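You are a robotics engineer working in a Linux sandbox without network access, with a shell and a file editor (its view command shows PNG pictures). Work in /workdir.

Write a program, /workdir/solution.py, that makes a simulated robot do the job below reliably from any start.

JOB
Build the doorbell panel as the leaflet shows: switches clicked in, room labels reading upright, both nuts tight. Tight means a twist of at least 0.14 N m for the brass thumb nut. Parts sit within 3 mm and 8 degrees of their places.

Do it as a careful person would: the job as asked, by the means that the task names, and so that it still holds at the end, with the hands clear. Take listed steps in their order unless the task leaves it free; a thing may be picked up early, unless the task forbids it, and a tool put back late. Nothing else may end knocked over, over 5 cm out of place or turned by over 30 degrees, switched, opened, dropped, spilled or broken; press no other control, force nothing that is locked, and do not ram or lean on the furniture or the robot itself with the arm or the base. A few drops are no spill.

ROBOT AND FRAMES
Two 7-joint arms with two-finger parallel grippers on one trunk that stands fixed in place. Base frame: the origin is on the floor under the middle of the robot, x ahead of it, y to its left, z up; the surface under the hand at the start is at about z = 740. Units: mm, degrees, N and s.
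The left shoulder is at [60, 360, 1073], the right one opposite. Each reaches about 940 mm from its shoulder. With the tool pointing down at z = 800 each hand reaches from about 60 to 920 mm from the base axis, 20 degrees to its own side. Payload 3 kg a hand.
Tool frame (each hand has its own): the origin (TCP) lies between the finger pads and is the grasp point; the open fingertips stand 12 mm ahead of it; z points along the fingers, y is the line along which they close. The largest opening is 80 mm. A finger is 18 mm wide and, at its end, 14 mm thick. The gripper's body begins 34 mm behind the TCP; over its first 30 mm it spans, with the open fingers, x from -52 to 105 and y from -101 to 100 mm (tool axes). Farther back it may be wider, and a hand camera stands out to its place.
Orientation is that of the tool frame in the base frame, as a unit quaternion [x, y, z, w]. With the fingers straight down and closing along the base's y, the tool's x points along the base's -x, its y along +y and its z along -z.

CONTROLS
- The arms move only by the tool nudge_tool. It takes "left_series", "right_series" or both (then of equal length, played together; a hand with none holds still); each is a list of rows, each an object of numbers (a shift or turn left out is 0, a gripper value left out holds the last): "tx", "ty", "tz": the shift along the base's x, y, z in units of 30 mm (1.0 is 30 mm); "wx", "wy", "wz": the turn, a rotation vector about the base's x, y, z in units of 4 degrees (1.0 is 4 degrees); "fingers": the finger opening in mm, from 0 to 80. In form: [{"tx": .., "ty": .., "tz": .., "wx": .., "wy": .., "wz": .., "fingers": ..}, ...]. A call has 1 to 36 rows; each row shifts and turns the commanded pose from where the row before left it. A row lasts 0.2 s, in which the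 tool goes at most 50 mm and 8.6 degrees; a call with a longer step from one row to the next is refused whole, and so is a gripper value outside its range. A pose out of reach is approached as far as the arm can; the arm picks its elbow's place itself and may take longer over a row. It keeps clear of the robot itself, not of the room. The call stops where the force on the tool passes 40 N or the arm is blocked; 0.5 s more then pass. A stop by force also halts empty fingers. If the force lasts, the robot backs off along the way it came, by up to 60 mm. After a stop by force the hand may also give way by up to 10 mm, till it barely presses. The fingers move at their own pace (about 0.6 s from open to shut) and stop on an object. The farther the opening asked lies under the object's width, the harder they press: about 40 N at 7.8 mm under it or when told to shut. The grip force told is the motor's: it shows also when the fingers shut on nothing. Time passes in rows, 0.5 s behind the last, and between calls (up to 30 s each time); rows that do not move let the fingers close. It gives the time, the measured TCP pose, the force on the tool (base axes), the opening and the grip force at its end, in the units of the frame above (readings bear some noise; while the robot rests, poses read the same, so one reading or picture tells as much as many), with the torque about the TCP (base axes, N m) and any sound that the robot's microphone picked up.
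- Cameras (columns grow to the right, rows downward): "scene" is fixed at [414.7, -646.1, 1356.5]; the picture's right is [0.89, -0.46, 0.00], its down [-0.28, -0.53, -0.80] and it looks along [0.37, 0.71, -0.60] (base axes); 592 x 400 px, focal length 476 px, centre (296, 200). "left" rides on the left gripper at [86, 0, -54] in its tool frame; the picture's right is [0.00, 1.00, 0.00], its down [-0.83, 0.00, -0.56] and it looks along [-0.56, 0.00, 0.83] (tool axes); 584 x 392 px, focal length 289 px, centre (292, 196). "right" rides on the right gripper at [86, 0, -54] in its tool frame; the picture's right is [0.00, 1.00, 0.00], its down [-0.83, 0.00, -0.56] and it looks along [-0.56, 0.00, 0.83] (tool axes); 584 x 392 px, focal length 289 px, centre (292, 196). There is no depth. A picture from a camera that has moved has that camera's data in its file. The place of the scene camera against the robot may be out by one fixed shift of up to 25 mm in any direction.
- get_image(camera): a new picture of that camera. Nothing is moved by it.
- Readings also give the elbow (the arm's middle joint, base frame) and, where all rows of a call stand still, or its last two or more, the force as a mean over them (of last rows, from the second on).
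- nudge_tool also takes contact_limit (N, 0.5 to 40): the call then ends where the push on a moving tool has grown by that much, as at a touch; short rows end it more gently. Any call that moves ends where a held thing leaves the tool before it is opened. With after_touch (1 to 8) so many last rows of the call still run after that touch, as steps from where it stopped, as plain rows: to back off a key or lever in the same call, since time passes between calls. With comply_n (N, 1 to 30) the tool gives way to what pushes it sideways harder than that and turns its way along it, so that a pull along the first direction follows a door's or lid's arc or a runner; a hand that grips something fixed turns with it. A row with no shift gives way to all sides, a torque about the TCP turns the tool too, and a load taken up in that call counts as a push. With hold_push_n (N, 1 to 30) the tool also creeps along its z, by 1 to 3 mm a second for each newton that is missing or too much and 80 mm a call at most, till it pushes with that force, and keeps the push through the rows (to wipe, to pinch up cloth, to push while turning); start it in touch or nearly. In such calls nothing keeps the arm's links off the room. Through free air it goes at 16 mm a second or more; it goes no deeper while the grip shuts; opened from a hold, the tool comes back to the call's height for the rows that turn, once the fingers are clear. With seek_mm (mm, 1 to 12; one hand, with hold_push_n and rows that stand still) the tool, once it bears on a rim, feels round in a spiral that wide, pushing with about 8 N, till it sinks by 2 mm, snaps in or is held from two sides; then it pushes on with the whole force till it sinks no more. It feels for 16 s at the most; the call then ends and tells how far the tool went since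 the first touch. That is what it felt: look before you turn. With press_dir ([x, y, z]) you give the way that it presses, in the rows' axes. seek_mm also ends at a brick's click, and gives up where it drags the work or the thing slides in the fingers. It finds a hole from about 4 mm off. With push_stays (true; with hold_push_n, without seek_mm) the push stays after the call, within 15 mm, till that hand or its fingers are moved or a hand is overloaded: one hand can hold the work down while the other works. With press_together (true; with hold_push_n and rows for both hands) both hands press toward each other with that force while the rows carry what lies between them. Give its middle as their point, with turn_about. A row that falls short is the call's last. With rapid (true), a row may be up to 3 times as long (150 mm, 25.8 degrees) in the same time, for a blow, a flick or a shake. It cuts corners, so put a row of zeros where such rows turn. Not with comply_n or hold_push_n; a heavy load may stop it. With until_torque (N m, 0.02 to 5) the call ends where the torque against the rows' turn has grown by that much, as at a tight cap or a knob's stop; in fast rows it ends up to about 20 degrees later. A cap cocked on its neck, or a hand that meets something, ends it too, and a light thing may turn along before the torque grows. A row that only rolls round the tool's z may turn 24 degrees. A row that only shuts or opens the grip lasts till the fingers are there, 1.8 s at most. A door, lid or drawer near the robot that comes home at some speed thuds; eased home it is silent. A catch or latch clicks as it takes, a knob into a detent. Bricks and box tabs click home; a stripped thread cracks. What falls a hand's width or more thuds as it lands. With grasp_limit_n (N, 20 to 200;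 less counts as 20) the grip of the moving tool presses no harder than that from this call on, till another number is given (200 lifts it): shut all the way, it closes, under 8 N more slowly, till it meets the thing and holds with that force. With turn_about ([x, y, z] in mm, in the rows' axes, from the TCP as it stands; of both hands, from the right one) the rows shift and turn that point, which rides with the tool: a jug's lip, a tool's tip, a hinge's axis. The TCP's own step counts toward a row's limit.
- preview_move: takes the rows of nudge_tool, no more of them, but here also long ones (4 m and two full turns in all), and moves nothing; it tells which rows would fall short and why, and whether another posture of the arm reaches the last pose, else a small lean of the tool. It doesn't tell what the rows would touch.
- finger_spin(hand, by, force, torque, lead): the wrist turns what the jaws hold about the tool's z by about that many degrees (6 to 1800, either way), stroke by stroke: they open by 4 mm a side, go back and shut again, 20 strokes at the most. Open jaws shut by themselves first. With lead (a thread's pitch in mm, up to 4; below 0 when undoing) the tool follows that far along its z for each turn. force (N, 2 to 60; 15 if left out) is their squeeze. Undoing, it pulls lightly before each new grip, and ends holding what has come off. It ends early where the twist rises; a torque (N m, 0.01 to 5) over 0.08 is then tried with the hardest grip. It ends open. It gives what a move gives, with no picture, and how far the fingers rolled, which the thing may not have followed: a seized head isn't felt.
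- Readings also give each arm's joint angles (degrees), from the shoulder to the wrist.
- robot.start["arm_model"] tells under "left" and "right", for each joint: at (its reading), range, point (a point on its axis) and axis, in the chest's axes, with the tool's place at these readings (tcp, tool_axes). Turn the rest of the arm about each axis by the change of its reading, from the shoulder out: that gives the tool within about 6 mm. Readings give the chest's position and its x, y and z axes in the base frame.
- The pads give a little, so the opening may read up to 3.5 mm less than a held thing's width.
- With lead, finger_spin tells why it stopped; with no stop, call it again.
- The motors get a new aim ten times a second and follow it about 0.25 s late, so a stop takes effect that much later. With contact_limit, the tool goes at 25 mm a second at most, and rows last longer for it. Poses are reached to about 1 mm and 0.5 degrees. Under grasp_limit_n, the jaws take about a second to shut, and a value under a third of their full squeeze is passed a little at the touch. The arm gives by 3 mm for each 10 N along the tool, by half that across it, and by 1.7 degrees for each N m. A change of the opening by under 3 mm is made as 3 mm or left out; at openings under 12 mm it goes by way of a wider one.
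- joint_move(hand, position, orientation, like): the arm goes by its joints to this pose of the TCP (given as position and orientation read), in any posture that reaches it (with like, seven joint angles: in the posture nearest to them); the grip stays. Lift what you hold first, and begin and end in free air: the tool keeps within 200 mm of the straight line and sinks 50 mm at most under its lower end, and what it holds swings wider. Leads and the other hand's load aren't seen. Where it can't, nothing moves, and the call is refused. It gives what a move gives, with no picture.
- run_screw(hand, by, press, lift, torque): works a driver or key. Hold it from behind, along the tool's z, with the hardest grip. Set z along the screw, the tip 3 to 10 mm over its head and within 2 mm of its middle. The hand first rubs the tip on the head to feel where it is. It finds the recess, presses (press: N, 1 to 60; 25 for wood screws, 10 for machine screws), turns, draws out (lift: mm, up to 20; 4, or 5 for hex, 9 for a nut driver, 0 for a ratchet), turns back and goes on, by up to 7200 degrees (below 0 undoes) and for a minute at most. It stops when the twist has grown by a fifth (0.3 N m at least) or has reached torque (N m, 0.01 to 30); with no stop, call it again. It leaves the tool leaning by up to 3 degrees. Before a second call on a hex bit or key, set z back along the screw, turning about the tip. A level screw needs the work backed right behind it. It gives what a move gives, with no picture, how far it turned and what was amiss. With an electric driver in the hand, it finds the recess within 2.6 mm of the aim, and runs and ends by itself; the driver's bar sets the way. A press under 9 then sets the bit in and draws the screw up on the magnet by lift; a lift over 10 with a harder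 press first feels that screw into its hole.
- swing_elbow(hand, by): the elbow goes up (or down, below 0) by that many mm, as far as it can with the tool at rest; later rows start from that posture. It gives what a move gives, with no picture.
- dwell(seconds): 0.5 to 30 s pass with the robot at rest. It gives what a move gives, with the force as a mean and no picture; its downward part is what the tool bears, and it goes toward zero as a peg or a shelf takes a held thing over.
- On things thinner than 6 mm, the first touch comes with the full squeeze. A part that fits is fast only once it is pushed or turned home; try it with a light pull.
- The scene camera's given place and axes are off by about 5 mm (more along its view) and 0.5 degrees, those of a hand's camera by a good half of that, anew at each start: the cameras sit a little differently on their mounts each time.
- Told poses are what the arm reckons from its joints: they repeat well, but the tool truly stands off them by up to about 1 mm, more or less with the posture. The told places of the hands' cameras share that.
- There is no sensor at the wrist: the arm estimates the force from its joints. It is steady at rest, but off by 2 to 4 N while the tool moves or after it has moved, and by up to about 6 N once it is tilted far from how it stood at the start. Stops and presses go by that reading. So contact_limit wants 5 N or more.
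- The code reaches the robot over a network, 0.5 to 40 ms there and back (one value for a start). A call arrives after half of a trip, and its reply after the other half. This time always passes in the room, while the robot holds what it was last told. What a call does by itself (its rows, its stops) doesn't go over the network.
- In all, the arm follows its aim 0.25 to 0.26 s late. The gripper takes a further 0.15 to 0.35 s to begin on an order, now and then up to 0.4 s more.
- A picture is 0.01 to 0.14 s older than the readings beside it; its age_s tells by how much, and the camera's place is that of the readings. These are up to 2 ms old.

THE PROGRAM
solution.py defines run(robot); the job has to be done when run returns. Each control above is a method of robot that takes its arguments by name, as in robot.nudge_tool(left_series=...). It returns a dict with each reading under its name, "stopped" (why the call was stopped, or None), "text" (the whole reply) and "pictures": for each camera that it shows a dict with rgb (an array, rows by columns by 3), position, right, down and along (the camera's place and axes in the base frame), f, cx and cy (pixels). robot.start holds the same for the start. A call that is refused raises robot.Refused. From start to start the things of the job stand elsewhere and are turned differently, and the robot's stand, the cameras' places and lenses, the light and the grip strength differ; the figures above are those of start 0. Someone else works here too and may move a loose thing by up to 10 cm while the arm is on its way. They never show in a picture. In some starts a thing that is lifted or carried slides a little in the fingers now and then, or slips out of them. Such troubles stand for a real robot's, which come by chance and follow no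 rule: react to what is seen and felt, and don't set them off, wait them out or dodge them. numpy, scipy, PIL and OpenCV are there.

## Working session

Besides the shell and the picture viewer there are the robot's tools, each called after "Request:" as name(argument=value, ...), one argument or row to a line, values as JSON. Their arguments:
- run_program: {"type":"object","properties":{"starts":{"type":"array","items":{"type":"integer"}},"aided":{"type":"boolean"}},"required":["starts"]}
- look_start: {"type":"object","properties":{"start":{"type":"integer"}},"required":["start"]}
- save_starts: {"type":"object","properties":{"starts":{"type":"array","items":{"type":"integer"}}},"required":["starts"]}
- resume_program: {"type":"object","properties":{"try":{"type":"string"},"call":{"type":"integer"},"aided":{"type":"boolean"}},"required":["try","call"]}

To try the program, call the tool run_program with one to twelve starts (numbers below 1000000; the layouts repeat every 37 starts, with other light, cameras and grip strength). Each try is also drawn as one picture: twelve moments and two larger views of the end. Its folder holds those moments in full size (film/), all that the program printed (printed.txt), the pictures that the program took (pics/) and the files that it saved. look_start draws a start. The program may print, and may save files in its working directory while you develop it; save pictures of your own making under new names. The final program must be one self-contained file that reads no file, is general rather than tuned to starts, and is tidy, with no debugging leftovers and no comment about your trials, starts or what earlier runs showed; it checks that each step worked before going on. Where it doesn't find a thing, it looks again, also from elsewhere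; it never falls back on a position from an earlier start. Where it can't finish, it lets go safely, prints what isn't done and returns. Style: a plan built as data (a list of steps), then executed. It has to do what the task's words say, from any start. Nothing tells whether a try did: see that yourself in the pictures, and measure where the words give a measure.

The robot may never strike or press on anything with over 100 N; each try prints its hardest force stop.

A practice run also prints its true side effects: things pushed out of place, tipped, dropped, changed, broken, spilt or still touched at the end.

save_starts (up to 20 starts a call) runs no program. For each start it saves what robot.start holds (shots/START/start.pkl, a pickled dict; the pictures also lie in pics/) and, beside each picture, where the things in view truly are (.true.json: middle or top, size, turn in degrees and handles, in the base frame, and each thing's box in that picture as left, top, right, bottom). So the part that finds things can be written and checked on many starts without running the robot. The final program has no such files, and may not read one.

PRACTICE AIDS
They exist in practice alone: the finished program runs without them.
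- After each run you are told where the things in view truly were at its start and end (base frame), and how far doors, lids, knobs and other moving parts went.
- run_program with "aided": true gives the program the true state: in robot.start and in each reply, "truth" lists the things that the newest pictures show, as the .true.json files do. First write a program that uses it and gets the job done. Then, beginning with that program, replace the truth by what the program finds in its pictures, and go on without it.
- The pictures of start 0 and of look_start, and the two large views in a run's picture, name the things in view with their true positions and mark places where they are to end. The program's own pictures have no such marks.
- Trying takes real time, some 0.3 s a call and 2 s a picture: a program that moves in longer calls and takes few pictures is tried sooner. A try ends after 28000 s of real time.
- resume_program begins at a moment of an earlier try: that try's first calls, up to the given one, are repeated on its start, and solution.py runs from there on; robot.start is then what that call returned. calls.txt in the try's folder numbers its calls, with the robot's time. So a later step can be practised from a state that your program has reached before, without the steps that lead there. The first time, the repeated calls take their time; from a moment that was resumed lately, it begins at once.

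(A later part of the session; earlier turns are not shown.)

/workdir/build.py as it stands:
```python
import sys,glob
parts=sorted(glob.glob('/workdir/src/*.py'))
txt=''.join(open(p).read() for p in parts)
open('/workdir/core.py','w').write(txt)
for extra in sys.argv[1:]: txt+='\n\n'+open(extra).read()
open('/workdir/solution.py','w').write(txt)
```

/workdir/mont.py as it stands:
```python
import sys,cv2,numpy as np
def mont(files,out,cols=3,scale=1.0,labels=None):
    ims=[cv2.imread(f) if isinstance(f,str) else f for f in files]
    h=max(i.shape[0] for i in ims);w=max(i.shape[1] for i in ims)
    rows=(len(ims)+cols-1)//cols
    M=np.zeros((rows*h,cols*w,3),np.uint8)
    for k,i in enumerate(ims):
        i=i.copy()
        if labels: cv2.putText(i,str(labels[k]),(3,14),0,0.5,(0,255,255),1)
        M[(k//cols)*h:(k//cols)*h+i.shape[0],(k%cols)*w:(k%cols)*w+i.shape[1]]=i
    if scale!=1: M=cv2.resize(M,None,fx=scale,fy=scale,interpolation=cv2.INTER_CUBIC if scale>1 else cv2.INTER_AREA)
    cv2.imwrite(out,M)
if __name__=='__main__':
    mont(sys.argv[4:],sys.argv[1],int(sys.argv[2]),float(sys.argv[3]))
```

```bash
cd /workdir && cat src/g_skills.py
```

```text
# ---------------------------------------------------------------- skills

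SAFE_HEIGHT = 835.0     # an empty hand passes over everything at this height
LOOK_HEIGHT = 818.0
CARRY_HEIGHT = 772.0    # a load's foot passes over any loose part at this height
NUT_TORQUE = 0.14       # N m
FIRM_STROKES = 3        # a nut is tight once so many strokes in a row have met that twist
THREAD_PITCH = 1.0
AIM_OFFSETS = (0.0, 1.5, -1.5)      # a hand camera is least sure of a place along its view
OVERVIEWS = {"left": (595, 170, 1010), "right": (560, -170, 1010)}
OVERVIEW_SHIFTS = (0, 40, -40, 80)
CLOSER_VIEWS = [(680, 200, 930), (680, -200, 930), (670, 360, 930), (670, -360, 930), (690, 20, 930),
                (600, 250, 900), (600, -250, 900), (600, 0, 900), (760, 230, 900), (760, -230, 900)]
HAND_OVER = (530, 0, 990)           # where the hands meet


class Setback(Exception):
    """A step did not go as it should and may be tried again."""


class Miss(Setback):
    """A part that is still held did not go into its place."""


@dataclass
class Load:
    """A thing in a hand."""
    grip: Grip
    kind: Kind
    taken: np.ndarray       # its pose in the tool frame when the fingers closed
    held: np.ndarray        # and as last seen

    @property
    def hand(self):
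        return self.grip.hand

    @property
    def thing(self):
        return Thing(self.kind, self.hand.pose @ self.held)


class Builder:
    """Builds the panel with two hands, of which one works at a time."""

    def __init__(self, robot):
        self.robot = robot
        self.hands = [Hand(robot, "left"), Hand(robot, "right")]
        self.bench = Bench()
        self.parked, self.calibrated = set(), set()
        self.load = None
        self.home = None            # where the plate lay before it was drawn near

    # ---- moving and looking

    def _on_side(self, y):
        return self.hands[0 if y > 0 else 1]

    def _go(self, hand, goal, opening=None):
        """Moves an empty hand over the top of everything."""
        poses = []
        if apart(hand.aim, goal) > 12 or np.abs(step_between(hand.aim, goal)[3:]).max() > 10:
            if hand.aim[2, 3] < SAFE_HEIGHT - 1:
                hand.move(raised(hand.aim, SAFE_HEIGHT))
            poses = hand.route(hand.aim, raised(goal, SAFE_HEIGHT))
        if not hand.move(*poses, goal, opening=opening) or np.abs(step_between(hand.pose, goal)).max() > 6:
            raise Setback("the arm did not get where it was sent")

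    def hand_for(self, tool):
        """A hand that reaches a pose, if possible the one that is at work already."""
        return max(self.hands, key=lambda hand: (min(hand.margin(tool), SPARE_REACH), hand not in self.parked))

    def lower(self, hand, tool):
        """Brings the open fingers down around something."""
        if not hand.move(shifted(tool, z=12), tool, pace=6, contact_limit=8) and hand.pose[2, 3] > tool[2, 3] + 2:
            raise Setback("the fingers met something on their way down")

    def park(self, hand):
        if hand not in self.parked:
            self._go(hand, tool_pose(480, 400 * hand.outward, 980))
            self.parked.add(hand)

    def travel(self, hand, goal, opening=None):
        self.park(self.other(hand))
        self.parked.discard(hand)
        self._go(hand, goal, opening)

    def view_from(self, hand, x, y, z):
        """A picture from well above the table. The first good one also calibrates the camera."""
        self.travel(hand, tool_pose(x, y, z), 80)
        view = hand.look()
        if hand not in self.calibrated and hand.calibrate(view):
            self.calibrated.add(hand)
            view = hand.look()
        return view

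    def look_from_above(self, hand, pose, height=860.0):
        goals = [tool_pose(pose[0, 3] - back, pose[1, 3], height) for back in range(0, 200, 10)]
        self.travel(hand, next((goal for goal in goals if hand.margin(goal) > 10), goals[-1]), 80)
        return hand.look()

    def overview(self, shift=0.0):
        """Looks over the whole table with both hands."""
        views = []
        for hand in sorted(self.hands, key=lambda hand: hand in self.parked):
            x, y, z = OVERVIEWS[hand.side]
            views.append(self.view_from(hand, x - shift, y - shift * hand.outward, z))
        self.bench.notice_large(views)
        return views

    def survey(self):
        bench = self.bench
        for hand in self.hands:
            if hand.calibrate(hand.look()):
                self.calibrated.add(hand)
        for shift in OVERVIEW_SHIFTS:
            views = self.overview(shift)
            bench.edge = bench.edge or table_edge(views)
            if bench.edge and bench.plate is not None and len(bench.trays) == 2:
                break
        if not bench.edge or bench.plate is None:
            raise Setback("the back plate or the table's edge was not found")
        bench.back = max(thing.corners[:, 0].max() for thing in bench.panel() + bench.trays)
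        cover = best_of(thing for view in views for thing in find_large(view, BELL_COVER, TABLE + TRAY_FLOOR))
        bench.loose = [cover] if cover and cover.quality > 0.45 else []
        for view in views:
            bench.notice(view)

    def other(self, hand):
        return self.hands[hand is self.hands[0]]

    def find(self, kind):
        """A loose part of this kind, one that lies on the plate first. Looks around till it has one."""
        bench = self.bench
        for point in CLOSER_VIEWS + [None]:
            known = [thing for thing in bench.loose if thing.kind.name == kind.name]
            if known:
                return min(known, key=lambda thing: apart(thing.pose, bench.plate) - 3000 * min(thing.quality, 0.45)
                           - 500 * (kind.name in bench.strays and bench.over_plate(thing.pose[:3, 3], 30)))
            if kind is BELL_COVER:
                self.retrieve_cover()
            elif point:
                bench.notice(self.view_from(self._on_side(point[1]), *point))
        raise Setback(f"no {kind.name} was found")

    def find_cover(self):
        """Finds the cover however it lies: roughly in overviews, then from close above on both sides of it."""
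        def is_likely(pose):
            return pose[0, 3] < self.bench.back - 60

        for shift in OVERVIEW_SHIFTS:
            guesses = [fit_cover([view], guess) for view in self.overview(shift)
                       for guess in cover_guesses(view, is_likely)]
            rough = best_of(guess for guess in guesses if is_likely(guess.pose))
            if rough:
                views = [self.look_from_above(self._on_side(rough.pose[1, 3]), shifted(rough.pose, -40, aside), 900)
                         for aside in (-60, 60)]
                guesses += [guess for view in views for guess in cover_guesses(view, is_likely)]
                fits = [fit_cover(views, guess) for guess in guesses if apart(guess.pose, rough.pose) < 130]
                cover = best_of(thing for thing in fits if is_likely(thing.pose))
                if cover and cover.quality > 0.5:
                    return cover
        raise Setback("no cover was found")

    def refind_plate(self, hand):
        """Measures the plate from close above, and searches the table for it if it is not where it was."""
        if not self.bench.follow_plate([self.look_from_above(hand, self.bench.plate)]):
            self.overview()
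            if not self.bench.follow_plate([self.look_from_above(hand, self.bench.plate)]):
                raise Setback("the back plate was not found")

    # ---- sliding the plate

    def slide_plate(self, goal):
        """Takes the panel by its nearest label socket, or by the cover there, and slides it to a pose."""
        bench = self.bench
        x = min(LABEL_X, key=lambda x: x * bench.plate[0, 0])
        width, tips = (56.4, DECK + 11) if bench.covered() else (46.6, DECK + 2.5)
        held = frame(x, 0, 0, 0 if bench.plate[0, 0] > 0 else 180) @ tool_pose(0, 0, tips + TIP)
        hand = max(self.hands, key=lambda hand: min(hand.margin(pose @ held) for pose in (bench.plate, goal)))
        before = bench.plate
        self.refind_plate(hand)
        if apart(before, bench.plate) > 20:
            raise Setback("the back plate has been moved")
        tool = on_table(bench.plate) @ held
        while hand.margin(tool) < SPARE_REACH and lean(tool) < 15:
            tool = tool @ turned([0, -2, 0])
        held = inverse(on_table(bench.plate)) @ tool
        end = on_table(goal) @ held
        path = [pose for pose in hand.path(tool, end, 5) if hand.margin(pose) > 0]
        self.travel(hand, shifted(tool, z=25), width + 20)
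        if not path or not hand.move(tool, pace=10, contact_limit=8):
            raise Setback("the plate could not be taken")
        hand.jaws(0, grasp_limit_n=30)
        if abs(hand.opening - width) < 4:
            lift = 5.0 if bench.covered() else 0.0      # its feet may hang over the table's edge
            hand.move(shifted(tool, z=lift), pace=2)
            hand.move(shifted(path[-1], z=lift), pace=10, contact_limit=20)
            hand.move(shifted(hand.aim, z=tool[2, 3] - hand.aim[2, 3]), pace=2)
            bench.plate = on_table(hand.pose @ inverse(held))
        hand.jaws(width + 20)
        self.refind_plate(hand)
        if not path or apart(bench.plate, path[-1] @ inverse(held)) > 12:
            raise Setback("the plate did not follow the hand")

    def draw_plate_near(self):
        goal = berth(self.hands, self.bench)
        if apart(self.bench.plate, goal) > 12:
            self.home = self.bench.plate if self.home is None else self.home
            self.slide_plate(goal)

    def put_plate_back(self):
        if self.home is not None:
            self.slide_plate(self.home)

    # ---- taking, carrying and setting down

    def choose(self, thing, seat):
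        """The best grip for a thing. If there is none, the thing is struck off the list till it is seen again."""
        hands = sorted(self.hands, key=lambda hand: hand in self.parked)
        for doubt in (3.0, 0.0):
            relief = self.bench.relief(2, thing, doubt)
            if thing.kind.tipped:
                grip = righting_grip(hands, self.bench, thing, relief)
            else:
                grip = direct_grip(hands, thing, seat, relief)
            grip = grip or relay_grip(hands, self.bench, thing, seat, relief)
            if grip:
                return grip
        self.bench.loose.remove(thing)
        return None

    def look_at(self, thing, grip):
        """Looks at a loose thing from above its grip. Gives the thing as it is now, or None if it is not there."""
        bench, hand = self.bench, grip.hand
        if thing.kind.tipped:
            view = self.look_from_above(hand, thing.pose, LOOK_HEIGHT)
        else:
            self.travel(hand, raised(shifted(grip.tool, z=45), LOOK_HEIGHT), min(80, grip.opening + 16))
            view = hand.look()
        bench.loose.remove(thing)
        radius, needed = (4, 0.17) if thing.kind.small else (8, 0.6)
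        seen = bench.measure(view, thing.kind, thing.pose, radius)
        if seen.quality > needed:
            bench.loose.append(seen)
        bench.notice(view)
        return next((other for other in bench.loose
                     if other.kind.name == thing.kind.name and apart(other.pose, thing.pose) < 18), None)

    def grasp(self, thing, grip):
        """Closes the fingers on a thing after a last look at it. Gives whether it was still there."""
        bench, hand, kind = self.bench, grip.hand, thing.kind
        self.travel(hand, shifted(grip.tool, z=24), grip.opening)
        view = hand.look()
        seen = match(view, kind, thing.pose, 3, (-2, 0, 2) if kind.period else (0,))
        if seen.quality < 0.25 or apart(seen.pose, thing.pose) > 4:
            if kind is BELL_COVER or bench.is_gone(view, thing):
                bench.loose.remove(thing)
                return False
            seen = thing
        self.lower(hand, shifted(grip.tool, *(seen.pose - thing.pose)[:2, 3]))
        hand.jaws(0, grasp_limit_n=kind.squeeze)
        bench.loose.remove(thing)
        as_expected = -4 < hand.opening - grip.width < 2
        if not (as_expected or grip.stop is not None and 12 < hand.opening < grip.opening - 5):
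            hand.jaws(grip.opening)
            bench.strays.add(kind.name)
            raise Setback(f"the fingers did not close on the {kind.name}")
        held = in_hand(seen, hand.pose)
        self.load = Load(grip if as_expected else replace(grip, width=hand.opening), kind, held, held)
        return True

    def check_hold(self):
        """Raises a setback, after looking where it went, if the load has left the fingers."""
        load = self.load
        if load.hand.opening < load.grip.width - 5 or "left the tool" in (load.hand.reply.get("stopped") or ""):
            self.load, fell = None, load.thing.pose
            self.bench.strays.add(load.kind.name)
            load.hand.rise()
            self.bench.notice(self.look_from_above(load.hand, fell))
            raise Setback(f"the {load.kind.name} slipped out of the fingers")

    def carry(self, goal):
        """Takes the load to a tool pose, no higher than the things on the way ask for."""
        load, hand = self.load, self.load.hand
        relief = self.bench.relief(5)
        points = np.vstack([underside(load.grip.width, load.grip.width), apply(load.held, footprint(load.kind)),
                            apply(load.held, load.kind.shape.corners)])
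        route = hand.route(hand.aim, goal)
        height = max(pose[2, 3] + max(0.0, 3 - relief.headroom(pose, points))
                     for start, end in zip([hand.aim] + route, route) for pose in hand.path(start, end, 5))
        way = max(apart(hand.aim, goal), np.linalg.norm(step_between(hand.aim, goal)[3:]))
        if way > 15:
            height = max(height + 2, CARRY_HEIGHT + hand.pose[2, 3] - load.thing.pose[2, 3])
        legs = [(goal, 12)]
        if way > 3:
            legs = [(raised(hand.aim, height), 12)] + [(raised(pose, height), 20) for pose in route] + legs
        for pose, pace in legs:
            if np.abs(step_between(hand.aim, pose)).max() > (0.4 if pose is goal else 2.0):
                arrived = hand.move(pose, pace=pace)
                self.check_hold()
                if not arrived:
                    raise Setback(f"the {load.kind.name} met something on its way")

    def inspect_load(self, view):
        """Measures how the load sits in the fingers, where it may have slid. Gives whether it sits level."""
        load = self.load
        taken, spread = view.tool @ load.taken, (0.5, 0.5, 1, 0.01, 0.01, 1 if load.kind.period else 0.01)
        fits = [fit([view], load.kind.shape, shifted(taken, z=-slide), spread, reaches=(3, 2, 1.5, 1.5))
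                for slide in np.arange(-1.5, 8, 1.5)]
        pose, share = max(fits, key=lambda result: result[1] - 0.03 * abs(result[0][2, 3] - taken[2, 3]))
        load.held = inverse(view.tool) @ pose
        return share > 0.4

    def let_go(self):
        load, self.load = self.load, None
        load.hand.jaws(load.grip.width + 12)
        load.hand.rise()

    def set_down(self, tool):
        """Sets the load on the ground at a tool pose. A fallen part that is swung back there stays on its next side."""
        load, hand = self.load, self.load.hand
        self.carry(shifted(tool, z=7))
        hand.move(shifted(tool, z=-1), pace=2, contact_limit=5)
        self.check_hold()
        pose, middle = load.thing.pose, load.thing.corners.mean(0)
        kind = load.kind.righted if load.kind.righted and lean(pose) > 30 else load.kind
        self.bench.loose.append(Thing(kind, frame(*middle[:2], self.bench.floor(middle), heading(pose))))
        self.let_go()

    def hand_over(self):
        """Holds the fallen cover out to the other hand, which takes it from its face."""
        load, giver = self.load, self.load.hand
        taker = self.other(giver)
        shell = load.held @ load.kind.shape.pose
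        stage = frame(*HAND_OVER) @ turned([-90 * taker.outward, 0, 0])
        offer = min((stage @ frame(yaw=turn) @ inverse(shell) for turn in (0, 180)),
                    key=lambda tool: 2 * tool[2, 2] + tool[0, 0])
        along = apply(inverse(stage), apply(offer, [-80, 0, 0]))[0]
        take = stage @ tool_pose(along, 0, BELL_COVER.tips + TIP)
        held = inverse(take) @ offer @ shell
        for pose in (raised(giver.aim, HAND_OVER[2]), offer):
            giver.move(pose, pace=15)
            self.check_hold()
        self.parked.discard(taker)
        self._go(taker, take @ frame(z=-70), 80)
        seen = fit_cover([taker.look()], Thing(FALLEN_COVERS[0], take @ held))
        if seen.quality > 0.2:
            take = seen.pose @ seen.kind.shape.pose @ inverse(held)
        if taker.move(take @ frame(z=-25), take, pace=8, contact_limit=8):
            taker.jaws(0, grasp_limit_n=BELL_COVER.squeeze)
        if abs(taker.opening - BELL_COVER.width) > 4:
            taker.jaws(80)
            taker.move(taker.aim @ frame(z=-100))
            raise Setback("the other hand could not take the cover")
        giver.jaws(load.grip.opening)
        giver.move(giver.aim @ frame(z=-100), pace=15)
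        tool = frame(*(load.grip.tool @ load.held)[:2, 3], TABLE + TRAY_FLOOR) @ tool_pose(0, 0, BELL_COVER.tips + TIP)
        self.load = Load(Grip(taker, tool, BELL_COVER.width, BELL_COVER.width + 20, 0.0), BELL_COVER, held, held)
        self.park(giver)
        taker.move(tool_pose(*taker.aim[:3, 3]), pace=15)
        self.check_hold()

    def retrieve_cover(self):
        """Finds the cover and, unless it lies level and free, lays it down so, face up."""
        bench = self.bench
        bench.loose = [thing for thing in bench.loose if thing.kind.small]
        cover, relief = self.find_cover(), bench.relief(2)
        middle = cover.pose[:3, 3]
        level = Thing(BELL_COVER, frame(*middle[:2], bench.floor(middle), heading(cover.pose)))
        if (not cover.kind.tipped and np.abs(step_between(cover.pose, level.pose)).max() < 2.5
                and direct_grip(self.hands, level, bench.plate @ frame(z=DECK), relief)):
            bench.loose.append(level)
            return
        first = self._on_side(next(free_spots(bench, level, level.pose), level.pose)[1, 3])
        hands = [first, self.other(first)][::-1 if cover.kind.tipped else 1]
        grip, held = next((way for hand in hands for way in cover_grips(hand, cover, relief)), (None, None))
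        if grip is None:
            raise Setback("the cover lies where it cannot be taken")
        hand = grip.hand
        self.travel(hand, grip.tool @ frame(z=-30), grip.opening)
        hand.move(grip.tool, pace=5, contact_limit=8)
        hand.jaws(0, grasp_limit_n=BELL_COVER.squeeze)
        if abs(hand.opening - grip.width) > 4:
            hand.jaws(grip.opening)
            hand.move(hand.aim @ frame(z=-30))
            raise Setback("the fingers did not close on the cover")
        self.load = Load(grip, cover.kind if cover.kind.tipped else BELL_COVER, held, held)
        hand.move(shifted(hand.aim, z=50), pace=8)
        self.check_hold()
        if cover.kind.tipped:
            self.hand_over()
        self.unload()

    def fetch(self, kind, place):
        """Takes a part of this kind in such a way that the hand can bring it to its place."""
        for _ in range(12):
            thing = self.find(kind)
            first = self.choose(thing, self.bench.plate @ place)
            thing = first and self.look_at(thing, first)
            grip = thing and self.choose(thing, self.bench.plate @ place)
            if grip and grip.hand is first.hand and self.grasp(thing, grip):
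                if grip.stop is None:
                    return
                self.set_down(grip.stop)
        raise Setback(f"no {kind.name} could be taken")

    # ---- mounting

    def align(self, place):
        """Brings the load just over its place. Gives the tool's pose at which it will be seated."""
        load, hand, bench = self.load, self.load.hand, self.bench
        above = load.kind.entry + 6

        def seated():
            return tool_at(hand, load.kind, load.held, bench.plate @ place)

        for _ in range(4):
            views, goal = [], seated()
            sides = [goal @ frame(y=aside) for aside in ((-60, 60) if load.kind is BELL_COVER else (0,))]
            for side in sorted(sides, key=lambda pose: apart(pose, hand.aim)):
                self.carry(shifted(side, z=above))
                views.append(hand.look())
            if not self.inspect_load(views[-1]):
                raise Setback(f"the {load.kind.name} sits askew in the fingers")
            if not bench.follow_plate([view.behind((load.kind.shape, view.tool @ load.held)) for view in views]):
                raise Setback("the back plate is not where it was")
            if np.abs(step_between(goal, seated())).max() < 2.0:
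                break
        self.carry(shifted(seated(), z=above - 2))
        return seated()

    def insert(self, seat):
        """Lowers the load into its seat, feeling for the opening if it bears on the rim."""
        hand, kind = self.load.hand, self.load.kind

        def is_high():
            self.check_hold()
            return hand.pose[2, 3] > seat[2, 3] + 2.0

        hand.move(shifted(seat, z=0.3), pace=3 if kind is BELL_COVER else 2, contact_limit=6)
        if is_high():
            hand.press(7, comply_n=2)
        if is_high():
            hand.rub(7, 1.8)
        if is_high():
            raise Miss(f"the {kind.name} did not go down into its place")

    def click_in(self, seat):
        """Presses a switch into its socket till it snaps."""
        hand = self.load.hand

        def on_rim():
            self.check_hold()
            return hand.pose[2, 3] > seat[2, 3] + 2.4

        hand.move(shifted(seat, z=0.5), pace=2, contact_limit=6)
        if on_rim():
            hand.rub(6, 1.6)
        for force in (12, 20, 30, 30):
            if not hand.heard("snap") and not (on_rim() and force > 12):
                hand.press(force, comply_n=2)
        if not hand.heard("snap") and hand.pose[2, 3] > seat[2, 3] + 0.5:
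            raise Miss("the switch did not click in")

    def free_sweep(self, hand, tool, opening):
        """How far the open fingers can roll either way round a nut without touching the buttons."""
        relief = Relief([thing for thing in self.bench.panel() if thing.kind is not THUMB_NUT], 4)
        grip = Grip(hand, tool, THUMB_NUT.width, opening, 0.0)
        return [way * next((angle for angle in range(0, 70, 2)
                            if not grip.fits(relief, spun(tool, way * (angle + 2)))), 70) for way in (1, -1)]

    def tighten(self, x):
        """Runs a nut down its stud with a light grip, then twists it with the hardest one till it is tight."""
        bench, opening = self.bench, THUMB_NUT.width + 9

        def around_nut():
            return tool_pose(*apply(on_table(bench.plate), [x, 0, NUT_SEAT + 5 + TIP]), wrap(heading(bench.plate), 180))

        hand = self.hand_for(around_nut())
        self.travel(hand, shifted(around_nut(), z=20), opening + 12)
        if not bench.follow_plate([hand.look()]):
            raise Setback("the back plate is not where it was")
        tool = around_nut()
        first, last = self.free_sweep(hand, tool, opening)
        sweep, start = first - last, spun(tool, first)
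        if sweep < 30:
            raise Setback("there is no room to turn the nut")
        self.lower(hand, tool)
        hand.jaws(opening)
        strokes = 36 // (2 + 2 * len(rolling(sweep)))
        for _ in range(int(np.ceil(360 * (NUT_START - NUT_SEAT) / THREAD_PITCH / sweep / strokes))):
            hand.move(start, opening=opening)
            hand.spin(sweep, strokes, 20)
        firm = 0
        for _ in range(20):
            hand.move(start, opening=opening)
            firm = firm + 1 if hand.twist(min(sweep, 60), NUT_TORQUE + 0.01) else 0
            if firm == FIRM_STROKES:
                break
        hand.move(tool, opening=opening + 6)
        hand.rise()
        bench.mounted = [(kind, frame(x, 0, NUT_SEAT) if kind is THUMB_NUT and place[0, 3] == x else place)
                         for kind, place in bench.mounted]
        if firm < FIRM_STROKES or not self.sits(hand, THUMB_NUT, frame(x, 0, NUT_SEAT)):
            raise Setback("the nut is not tight on the cover")

    def sits(self, hand, kind, place):
        """Looks whether a mounted part is in its place, from a second point if the first leaves doubt."""
        bench = self.bench
        for close in (True, False):
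            view = hand.look() if close else self.look_from_above(hand, bench.plate @ place)
            bench.follow_plate([view])
            due = bench.plate @ place
            others = [thing.solid for thing in bench.panel() if thing.kind is not kind or apart(thing.pose, due) > 1]
            pose, share = fit([view], kind.shape, due, (1, 1, 1.5, 0.01, 0.01, 0.01), others, (4, 3, 2, 1.5))
            colour = max(0.0, silhouette(view, kind, pose, 0).quality)
            if share + colour / 2 > 0.73 and np.abs(step_between(due, pose)).max() < 3.0:
                return True
        return False

    def mount(self, kind, x, height, fasten):
        """Fetches a part, fastens it in its place on the plate and checks it."""
        place = frame(x, 0, height)
        above = tool_pose(*apply(self.bench.plate, [x, 0, height + 20]))
        if self.hand_for(above).margin(above) < SPARE_REACH:
            self.draw_plate_near()
        self.fetch(kind, place)
        hand = self.load.hand
        for offset in AIM_OFFSETS:
            try:
                fasten(self, self.align(shifted(place, x=offset)))
                break
            except Miss:
                hand.rise()
                if offset == AIM_OFFSETS[-1]:
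                    raise
        self.let_go()
        self.bench.mounted.append((kind, place))
        if not self.sits(hand, kind, place):
            self.bench.mounted.pop()
            self.bench.strays.add(kind.name)
            self.bench.notice(hand.look())
            raise Setback(f"the {kind.name} is not seen in its place")

    def unload(self):
        """Sets the load down on free ground near where it was taken; failing that, on what is right under it."""
        load, relief = self.load, self.bench.relief(2)
        lying = Thing(load.kind, load.grip.tool @ load.held)
        stops = (spot @ inverse(load.held) for spot in free_spots(self.bench, lying, lying.pose))
        try:
            self.set_down(next((stop for stop in stops if load.grip.fits(relief, stop)), load.grip.tool))
        finally:
            if self.load:
                load.hand.move(shifted(load.hand.aim, z=TABLE - load.thing.pose[2, 3]), pace=4, contact_limit=6)
                self.bench.strays.add(load.kind.name)
                self.let_go()

    def recover(self):
        """Puts down whatever is held and looks at the plate again."""
        if self.load:
            self.unload()
        if self.bench.plate is not None:
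            self.refind_plate(min(self.hands, key=lambda hand: hand in self.parked))

    def withdraw(self):
        for hand in self.hands:
            self.park(hand)
```

View /workdir/runs/060_start62745/film.png

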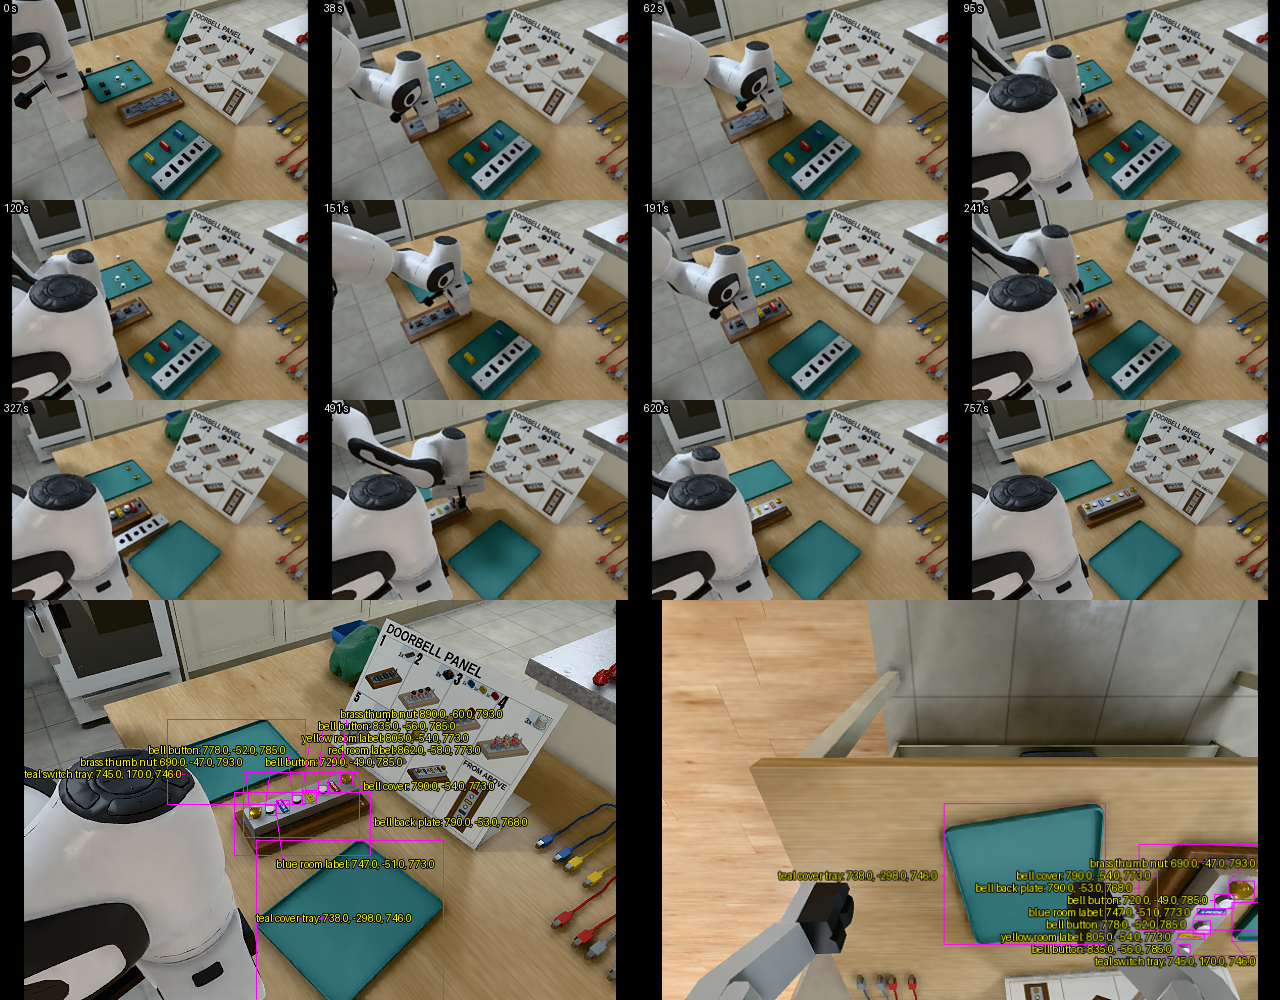

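View /workdir/runs/060_start51617/film.png

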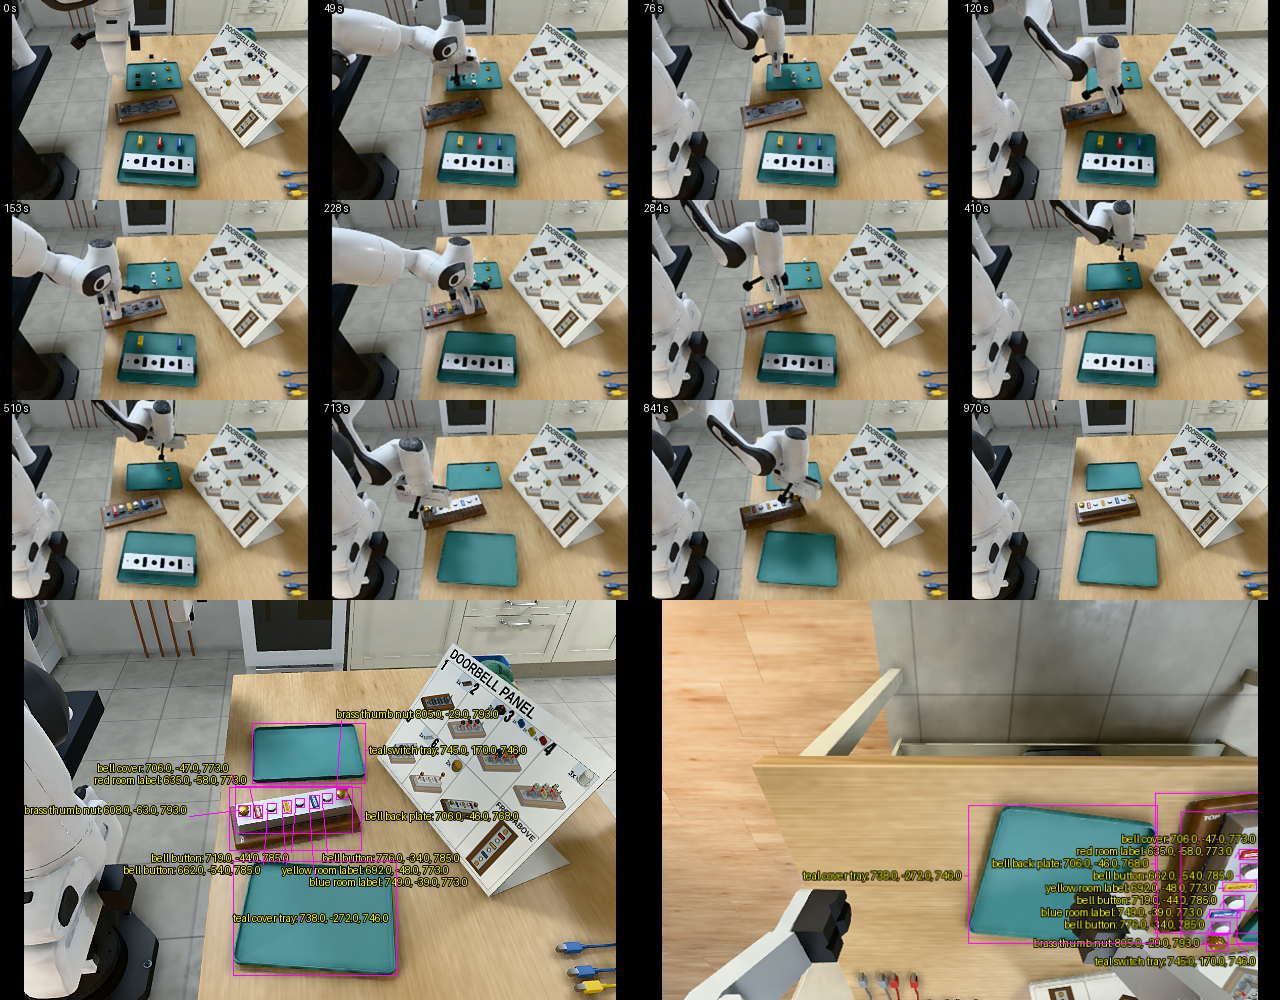

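```bash
cd /workdir && cat devwrap.py; cat ds.py; cat sm.py
```

```text
import pickle as _pk, builtins as _bi
_tf=open('trace.txt','w')
def _p(*a): _bi.print(*a,file=_tf,flush=True)
def print(*a): _bi.print(*a); _p('PRINT',*a)
def _show(T): return '('+' '.join(f'{v:.2f}' for v in np.r_[T[:3,3],heading(T),lean(T)])+')'
def _fmt(v):
    if isinstance(v,np.ndarray): return _show(v) if v.shape==(4,4) else str(np.round(v,2).tolist()) if v.size<9 else '[..]'
    if isinstance(v,(float,np.floating)): return f'{v:.2f}'
    if isinstance(v,(tuple,list)): return '['+', '.join(map(_fmt,v[:8]))+']'
    for a in('name','side'):
        if hasattr(v,a): return getattr(v,a)+(_show(v.pose) if a=='name' and hasattr(v,'pose') else '')
    if hasattr(v,'kind') and hasattr(v,'pose'): return v.kind.name+str(v.kind.tipped or '')+_show(v.pose)
    if isinstance(v,Grip): return f'{v.hand.side}{_show(v.tool)} o{v.opening:.0f} c{v.cost:.1f}'+('' if v.stop is None else ' via'+_show(v.stop))
    if type(v).__name__=='Shape': return [k for k,s in globals().items() if s is v][:1][0] if any(s is v for s in globals().values()) else 'shape'
    return str(v) if isinstance(v,(int,str,bool,np.bool_,type(None))) else type(v).__name__
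def _trace(f,name,args=True):
    def g(*a,**k):
        if args is True: _p('>',name,*[_fmt(x) for x in a[1:]])
        try: r=f(*a,**k)
        except Exception as e: _p('<',name,'RAISED',repr(e)); raise
        if r is not None or args is not True: _p('<',name,_fmt(a[1]) if args=='one' else '',_fmt(r))
        return r
    return g
for _c in('Builder',):
    if _c in globals():
        for _n,_f in list(vars(globals()[_c]).items()):
            if callable(_f) and not _n.startswith('_') and _n not in('other','hand_for','park','travel','check_hold','carry','find','view_from','look_from_above','fetch','let_go','inspect_load','sits','choose','look_at'): setattr(globals()[_c],_n,_trace(_f,_n))
match=_trace(match,'   match','one') if False else match
def _after(f,name,show):
    def g(*a,**k):
        r=f(*a,**k); _p('    ',name,show(a,r)); return r
    return g
Bench.notice=_after(Bench.notice,'notice',lambda a,r:' '.join(f'{t.kind.name[:3]}{t.kind.tipped or str()}{np.round(t.pose[:3,3]).astype(int).tolist()}q{t.quality:.2f}' for t in a[0].loose).replace(', ',','))
Bench.follow_plate=_after(Bench.follow_plate,'plate',lambda a,r:_show(a[0].plate)+f' q{_last[0].quality:.2f} sh{_sh[0]:.2f}')
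_f=fit; _sh=[0]
_po=[None]
_all=[]
def fit(*a,**k): r=_f(*a,**k); _sh[0]=r[1]; _po[0]=r[0]; _all.append(r); del _all[:-9]; return r
_il=Builder.inspect_load
def _il2(s,v):
    r=_il(s,v); p=v.tool@s.load.held; _po[0],_sh[0]=min(_all,key=lambda x:np.abs(x[0]-p).max()); return r
Builder.inspect_load=_il2
_j=judged; _last=[None]
def judged(*a,**k): _last[0]=_j(*a,**k); return _last[0]
Builder.choose=_after(Builder.choose,'choose',lambda a,r:_fmt(a[1])+' '+_fmt(r))
for _n in('inspect_load','sits','grasp'): setattr(Builder,_n,_after(getattr(Builder,_n),_n,lambda a,r:f'q{_last[0].quality:.2f} sh{_sh[0]:.2f} '+_show(_po[0])+(' held'+_show(a[0].load.held) if a[0].load else ' rel'+_show(inverse(a[0].bench.plate)@_po[0]))))
Hand.twist=_after(Hand.twist,'twist',lambda a,r:int(r))
PLAN=[Step(s.name,getattr(Builder,s.action.__name__),s.arguments,s.vital) for s in PLAN]
class _Rec:
    def __init__(s,robot):
        s.r=robot; s.start=robot.start; s.Refused=robot.Refused; s.log=[('start',{},s.strip(robot.start))]; s.n=0
    def strip(s,o):
        o=dict(o); o['pictures']={k:{a:(cv2.imencode('.png',b,[16,1])[1].tobytes() if a=='rgb' else b) for a,b in v.items()} for k,v in o.get('pictures',{}).items()}; return o
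    def __getattr__(s,name):
        def call(**kw):
            s.n+=1
            if s.n>900: raise RuntimeError('too many calls')
            try: o=getattr(s.r,name)(**kw)
            except s.r.Refused as e:
                _p(f'   #{s.n} {name} REFUSED {e}'); s.log.append((name,kw,str(e))); raise
            s.log.append((name,kw,s.strip(o)))
            if name=='preview_move': _p(f'   #{s.n} preview',o['text'][:300])
            elif name=='get_image': _p(f'   #{s.n} look')
            else:
                h=kw.get('hand') or ('left' if 'left_series' in kw else 'right' if 'right_series' in kw else getattr(s,'h','left')); s.h=h
                opt={k:v for k,v in kw.items() if 'series' not in k and k!='hand'}
                std=('left_','right_','chest','clock','left joints','right joints','left joint','right joint')
                extra=[l.replace('; the commanded pose','|').split('|')[0] for l in o['text'].split('\n') if not l.startswith(std)]
                _p(f"   #{s.n} t{o['clock']} {name[:5]} {h[0]} {o[h+'_position']} F{o[h+'_ft_force']}{' T'+str(o[h+'_wrist_torque'][2]) if 'until_torque' in kw else ''} w{o[h+'_gripper_width']} g{o[h+'_grip_force']}",opt or '',' | '.join(extra)[:300])
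            return o
        return call
    def save(s): _pk.dump(s.log,open('log.pkl','wb'))
_run=run
def run(robot):
    r=_Rec(robot)
    try: _run(r)
    except Exception:
        import traceback; _p(traceback.format_exc()); raise
    finally: r.save()
"""views(run) -> list of (call no, side, View, truth list) from a run's log.pkl, with the cameras calibrated as in the program"""
import pickle,glob,cv2,numpy as np,re
from core import *
from mont import mont
class Fake:
    def __init__(s,start): s.start=start
    def get_image(s,camera): return s.next
def dec(o):
    o=dict(o); o['pictures']={k:{a:(cv2.imdecode(np.frombuffer(b,np.uint8),1) if a=='rgb' else b) for a,b in v.items()} for k,v in o['pictures'].items()}; return o
def load(run): return pickle.load(open(glob.glob(f'/workdir/runs/{run}')[0]+'/log.pkl','rb'))
def views(run,only=None):
    log=load(run); rb=Fake(log[0][2]); H={s:Hand(rb,s) for s in('left','right')}; done=set(); out=[]
    for i,(n,kw,o) in enumerate(log[1:],1):
        if isinstance(o,str) or n=='preview_move': continue
        if n!='get_image':
            for h in H.values(): h.take(o,None)
            continue
        s=kw['camera']
        if s=='scene' or (only is not None and s in done and i not in only): continue
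        rb.next=dec(o); v=H[s].look()
        if s not in done:
            if H[s].calibrate(v): done.add(s)
            v=H[s].look()
        if only is None or i in only: out.append((i,s,v,o.get('truth')))
    return out
def tpose(t): return frame(t['centre'][0],t['centre'][1],t['foot_top_z'][0],t['yaw']+90)
def bright(v): return np.clip((v.rgb[:,:,::-1]/255.)**.7*255,0,255).astype(np.uint8).copy()
def overlay(v,shape,pose,half=70,scale=4,others=()):
    _,px,_,_=v.edges(shape,pose,others); c=v.project(apply(pose,[0,0,10]))
    M=np.array([[scale,0,(half-c[0])*scale],[0,scale,(half-c[1])*scale]])
    im=cv2.warpAffine(bright(v),M,(2*half*scale,2*half*scale),flags=cv2.INTER_CUBIC)
    for p in px@M[:,:2].T+M[:,2]: cv2.circle(im,tuple(int(round(a*16)) for a in p),20,(255,0,255),-1,cv2.LINE_AA,4)
    return im
# sm.py RUNGLOB : short summary of traces
import sys,glob,re
for d in sorted(glob.glob('runs/'+sys.argv[1])):
    L=open(d+'/trace.txt').read().split('\n'); print('==',d,[l for l in L if l.startswith('   #')][-1][:22])
    out=[]
    for l in L:
        if l.startswith('> mount'): out.append('\n '+l.split()[2][:3])
        elif l.startswith('> tighten'): out.append('\n tig')
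        elif l.startswith('> set_down'): out.append('relay')
        elif 'twist' in l and l.startswith('     twist'): out.append(l.split()[1].replace('0.','.'))
        elif 'hold_push_n' in l: out.append(('p' if 'comply' in l else 'rub')+re.search(r"hold_push_n': (\d+)",l).group(1)+('!' if 'snap' in l else ''))
        elif 'heard' in l: out.append('['+l[l.index('heard'):][:30]+']')
        elif 'left the tool' in l: out.append('SLIP')
        elif 'stopped' in l and 'contact_limit' not in l: out.append('STOP'+l.split()[0])
        elif l.startswith('     inspect_load'): m=re.search(r'sh(\S+).*held\((\S+) (\S+) (\S+) (\S+)',l); d=(float(m[2])-g[0],float(m[4])-g[1]); out.append(f'in{m[1]}({d[0]:.1f},{d[1]:.1f})' if float(m[1])<.7 or max(map(abs,d))>1.4 else 'i')
        elif l.startswith('     grasp'): m=re.search(r'held\((\S+) (\S+) (\S+)',l); g=m and (float(m[1]),float(m[3])); out+=['gone']*(not m)
        elif l.startswith('     plate'): q=float(re.search(r'q(\S+)',l)[1]); out+=[f'P{q}']*(q<.42)
        elif l.startswith('     sits'): q=float(re.search(r'sh(\S+)',l)[1]); out+=[f's{q}']*(q<.75)
        elif l.startswith('PRINT') or 'RAISED' in l and 'Miss' in l or 'REFUSED' in l or 'Error' in l: out.append('<<'+l[:110]+'>>')
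    print(' '.join(out).replace('\n ',' | '))
```

```bash
cd /workdir && python3 build.py devwrap.py && wc -l solution.py && cat src/e_bench.py
```

```text
1908 solution.py


# ---------------------------------------------------------------- what is on the table

class Relief:
    """Heights of things on a raster of 1 mm, grown sideways by a margin. Behind x = back it rises steeply."""

    ORIGIN = np.array([350.0, -700.0])

    def __init__(self, things, margin=0, back=np.inf):
        self.heights = np.full((750, 1400), TABLE, np.float32)
        hulls = [apply(thing.pose, hull) for thing in things for hull in thing.kind.shape.hulls]
        for hull in sorted(hulls, key=lambda points: points[:, 2].max()):
            outline = cv2.convexHull(np.round((hull[:, :2] - self.ORIGIN)[:, ::-1] * 16).astype(np.int32))
            cv2.fillConvexPoly(self.heights, outline, float(hull[:, 2].max()), shift=4)
        self.heights = cv2.dilate(self.heights, cv2.getStructuringElement(cv2.MORPH_ELLIPSE, (2 * margin + 1,) * 2))
        behind = self.ORIGIN[0] + np.arange(len(self.heights)) - back
        self.heights[behind > 30] = TABLE + 1.7 * behind[behind > 30, None]

    def under(self, points):
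        cells = np.clip(np.round(points[:, :2] - self.ORIGIN).astype(int), 0, np.array(self.heights.shape) - 1)
        return self.heights[cells[:, 0], cells[:, 1]]

    def headroom(self, pose, points):
        """The least height above the relief of these points, given in the pose's frame."""
        points = apply(pose, points)
        return float((points[:, 2] - self.under(points)).min())


def footprint(kind, margin=0.0):
    x, y = np.abs(kind.shape.corners[:, :2]).max(0) + margin
    return patch((-x, x), (-y, y), 0, 4)


class Bench:
    """What the pictures have shown of the table and the things on it."""

    def __init__(self):
        self.plate = None       # pose of the back plate
        self.trays = []
        self.loose = []
        self.strays = set()     # names of parts of which one may lie tipped over, or on the plate
        self.mounted = []       # kinds and places, in the plate's frame
        self.edge = None        # the table's near edge: x = edge[0] + edge[1] * y
        self.back = np.inf      # the work lies before this x

    def panel(self):
        """The plate and what has been mounted on it."""
        if self.plate is None:
            return []
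        return [Thing(BACK_PLATE, self.plate)] + [Thing(kind, self.plate @ place) for kind, place in self.mounted]

    def assembly(self):
        """The plate with all that is on it, as one kind of thing."""
        parts = [(PLATE, 0, 0)] + [(kind.shape, place[0, 3], place[2, 3]) for kind, place in self.mounted]
        return replace(BACK_PLATE, shape=joined(parts))

    def covered(self):
        return any(kind is BELL_COVER for kind, _ in self.mounted)

    def relief(self, margin, without=None, doubt=0.0):
        """The heights of all that is known. The trays, seen from afar only, may stand off by the doubt."""
        trays = [replace(tray, pose=shifted(tray.pose, *shift))
                 for tray in self.trays for shift in set(product((-doubt, doubt), repeat=2))]
        things = self.panel() + trays + [thing for thing in self.loose if thing is not without]
        return Relief(things, margin, self.back)

    def inset(self, pose):
        """How far a pose lies behind the table's edge."""
        return pose[0, 3] - self.edge[0] - self.edge[1] * pose[1, 3]

    def floor(self, point):
        """Height of the table or the tray at a point."""
        inside = any((np.abs(apply(inverse(tray.pose), point)[:2]) < (129, 99)).all() for tray in self.trays)
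        return TABLE + TRAY_FLOOR * inside

    def over_plate(self, point, margin=0.0):
        return self.plate is not None and bool(
            (np.abs(apply(inverse(self.plate), point)[:2]) < (128 + margin, 55 + margin)).all())

    def resting_places(self, view, kind, point):
        """Where a part could stand that the picture shows in the direction of this point."""
        on_plate = [WOOD, DECK + 24] if self.covered() else [WOOD, DECK, LABEL_RIM - 1]
        for level in [0.0, TRAY_FLOOR] + on_plate * (kind.name in self.strays):
            foot = view.on_level(view.project(point), TABLE + level + 0.45 * kind.size[2])
            foot[2] = TABLE + level
            if self.over_plate(foot) if level in on_plate else foot[2] == self.floor(foot):
                if level in on_plate or not self.over_plate(foot):
                    yield frame(*foot)

    def measure(self, view, kind, pose, radius=4):
        """Looks for a loose part around a pose, and for a label also reads which way is up."""
        others = [thing.solid for thing in self.panel()] if self.over_plate(pose[:3, 3], 20) else ()
        turns = (0,) if not kind.period else (-8, -4, 0, 4, 8)
        thing = match(view, kind, pose, radius, turns, others)
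        if kind in LABELS and not reads_upright(view, thing.pose):
            thing.pose = spun(thing.pose, 180)
        return thing

    def identify(self, view, kind, foot):
        """The best fit of a kind of part near a point on the ground, whichever way it is turned."""
        rough = [silhouette(view, kind, spun(foot, turn), 18) for turn in range(0, kind.period or 1, 10)]
        best = best_of(rough)
        if best.quality < 0.1:
            return []
        if kind.tipped:
            poses = [thing.pose for thing in rough[::2] if thing.quality > 0.75 * best.quality]
        else:
            poses = [spun(best.pose, turn) for turn in ((0, 22.5, 45, 67.5) if kind is BELL_SWITCH else (0,))]
        return [best_of(self.measure(view, kind, pose) for pose in poses or [best.pose])]

    def notice(self, view):
        """Brings the list of loose small parts up to date with a picture."""
        above, found = Overhead(view, TABLE + 10, 2.0), []
        for kind, all_postures in SMALL_PARTS.items():
            mounted = [view.project(thing.corners).mean(0) for thing in self.panel() if thing.kind is kind]
            for pose in above.patches(kind, 8):
                size = 14 * view.focal / np.linalg.norm(pose[:3, 3] - view.eye)
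                if all(np.linalg.norm(view.project(pose[:3, 3]) - pixel) > size for pixel in mounted):
                    for foot in self.resting_places(view, kind, pose[:3, 3]):
                        for posture in all_postures if kind.name in self.strays else [kind]:
                            found += self.identify(view, posture, foot)
        found = [thing for thing in found if thing.quality > 0.3 and view.sees(thing.corners).all()
                 and thing.pose[0, 3] < self.back + 20]
        found += [thing for thing in self.loose if not self.is_gone(view, thing) and not any(
            other.kind.name == thing.kind.name and apart(thing.pose, other.pose) < 16 for other in found)]
        self.loose = []
        for thing in sorted(found, key=lambda entry: -entry.quality):
            if all(apart(thing.pose, other.pose) > 18 for other in self.loose):
                self.loose.append(thing)

    def is_gone(self, view, thing):
        """Whether the picture shows that a small part is no longer where it was."""
        return (thing.kind.small and view.sees(thing.corners, margin=3.0).all()
                and view.sees(thing.corners, [other.solid for other in self.panel()]).mean() > 0.4
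                and silhouette(view, thing.kind, thing.pose, 6).quality < 0.12)

    def notice_large(self, views):
        """Finds the plate and the trays in overviews."""
        plate = best_of(thing for view in views for thing in find_large(view, self.assembly(), TABLE))
        if plate and plate.quality > 0.37:
            self.plate = on_table(plate.pose)
        for view in views:
            for tray in find_large(view, TEAL_TRAY, TABLE):
                if tray.quality > 0.42 and view.sees(tray.corners).mean() > 0.6:
                    self.trays = [other for other in self.trays if apart(other.pose, tray.pose) > 150]
                    self.trays.append(Thing(TEAL_TRAY, on_table(tray.pose)))

    def follow_plate(self, views):
        """Measures the plate, with all that is on it, anew in close pictures. Gives whether it did."""
        panel, start = self.assembly(), on_table(self.plate)
        for radius, turns in ((4, (-1, 0, 1)), (15, range(-9, 10, 3))):
            seen = match(views[0], panel, start, radius, turns, height=0.3)
            if seen.quality > 0.3:
                self.plate, _ = fit(views, panel.shape, seen.pose, (5, 5, 0.3, 0.01, 0.01, 5), (), (2, 1.5, 1.5),
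                                    on_table(seen.pose))
                return True
        return False
```

Request:
run_program(
  starts=[51617,62745],
)

```text
start 51617: the program ran to its end; ended at 890 s after 406 calls; force stops 0; side effects: none; picture: runs/061_start51617/film.png
truly, at the start (base frame, mm): bell back plate middle [705.0, -48.0, 768.0], turned 99.0 degrees; bell button middle [812.0, 286.0, 749.0], turned 52.0 degrees; red room label middle [745.0, -223.0, 756.0], turned -98.0 degrees; bell button middle [745.0, 170.0, 753.0], turned 90.0 degrees; yellow room label middle [676.0, -212.0, 756.0], turned -98.0 degrees; bell button middle [745.0, 112.0, 753.0], turned 90.0 degrees; blue room label middle [815.0, -233.0, 756.0], turned -98.0 degrees; bell cover middle [733.0, -308.0, 756.0], turned -98.0 degrees; bell switch middle [743.0, 333.0, 750.0], turned -5.0 degrees; bell switch middle [670.0, 170.0, 754.0], turned -90.0 degrees; bell switch middle [670.0, 112.0, 754.0], turned -90.0 degrees; brass thumb nut middle [820.0, 210.0, 752.0], turned 90.0 degrees; brass thumb nut middle [820.0, 130.0, 752.0], turned 90.0 degrees; teal cover tray middle [738.0, -272.0, 746.0], turned -98.0 degrees; teal switch tray middle [745.0, 170.0, 746.0], turned -90.0 degrees
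truly, at the end (base frame, mm): bell back plate middle [706.0, -46.0, 768.0], turned 99.0 degrees; bell button middle [775.0, -34.0, 785.0], turned -16.0 degrees; red room label middle [635.0, -58.0, 773.0], turned 100.0 degrees; bell button middle [718.0, -44.0, 785.0], turned 100.0 degrees; yellow room label middle [692.0, -49.0, 773.0], turned 100.0 degrees; bell button middle [661.0, -54.0, 785.0], turned 54.0 degrees; blue room label middle [749.0, -39.0, 773.0], turned 99.0 degrees; bell cover middle [706.0, -46.0, 773.0], turned 100.0 degrees; brass thumb nut middle [805.0, -30.0, 793.0], turned 82.0 degrees; brass thumb nut middle [607.0, -63.0, 793.0], turned 84.0 degrees; teal cover tray middle [738.0, -272.0, 746.0], turned -98.0 degrees; teal switch tray middle [745.0, 170.0, 746.0], turned -90.0 degrees
set button 3: no button could be taken
The doorbell panel is built.

start 62745: the program ran to its end; ended at 675 s after 329 calls; force stops 0; side effects: none; picture: runs/061_start62745/film.png
truly, at the start (base frame, mm): bell back plate middle [789.0, -52.0, 768.0], turned -94.0 degrees; bell button middle [818.0, 322.0, 749.0], turned -133.0 degrees; red room label middle [728.0, -248.0, 756.0], turned -79.0 degrees; bell button middle [745.0, 170.0, 753.0], turned 90.0 degrees; yellow room label middle [660.0, -261.0, 756.0], turned -79.0 degrees; bell button middle [745.0, 112.0, 753.0], turned 90.0 degrees; blue room label middle [797.0, -234.0, 756.0], turned -79.0 degrees; bell cover middle [745.0, -332.0, 756.0], turned -79.0 degrees; bell switch middle [655.0, 306.0, 750.0], turned -116.0 degrees; bell switch middle [670.0, 170.0, 754.0], turned -90.0 degrees; bell switch middle [670.0, 112.0, 754.0], turned -90.0 degrees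; brass thumb nut middle [820.0, 210.0, 752.0], turned 90.0 degrees; brass thumb nut middle [820.0, 130.0, 752.0], turned 90.0 degrees; teal cover tray middle [738.0, -297.0, 746.0], turned -79.0 degrees; teal switch tray middle [745.0, 170.0, 746.0], turned -90.0 degrees
truly, at the end (base frame, mm): bell back plate middle [790.0, -54.0, 768.0], turned -94.0 degrees; bell button middle [720.0, -49.0, 785.0], turned -137.0 degrees; red room label middle [862.0, -59.0, 773.0], turned -94.0 degrees; bell button middle [777.0, -53.0, 785.0], turned 86.0 degrees; yellow room label middle [805.0, -55.0, 773.0], turned -94.0 degrees; bell button middle [835.0, -57.0, 785.0], turned 41.0 degrees; blue room label middle [747.0, -51.0, 773.0], turned -94.0 degrees; bell cover middle [790.0, -54.0, 773.0], turned -94.0 degrees; brass thumb nut middle [690.0, -47.0, 793.0], turned 67.0 degrees; brass thumb nut middle [890.0, -61.0, 793.0], turned 68.0 degrees; teal cover tray middle [738.0, -297.0, 746.0], turned -79.0 degrees; teal switch tray middle [745.0, 170.0, 746.0], turned -90.0 degrees
The doorbell panel is built.
```

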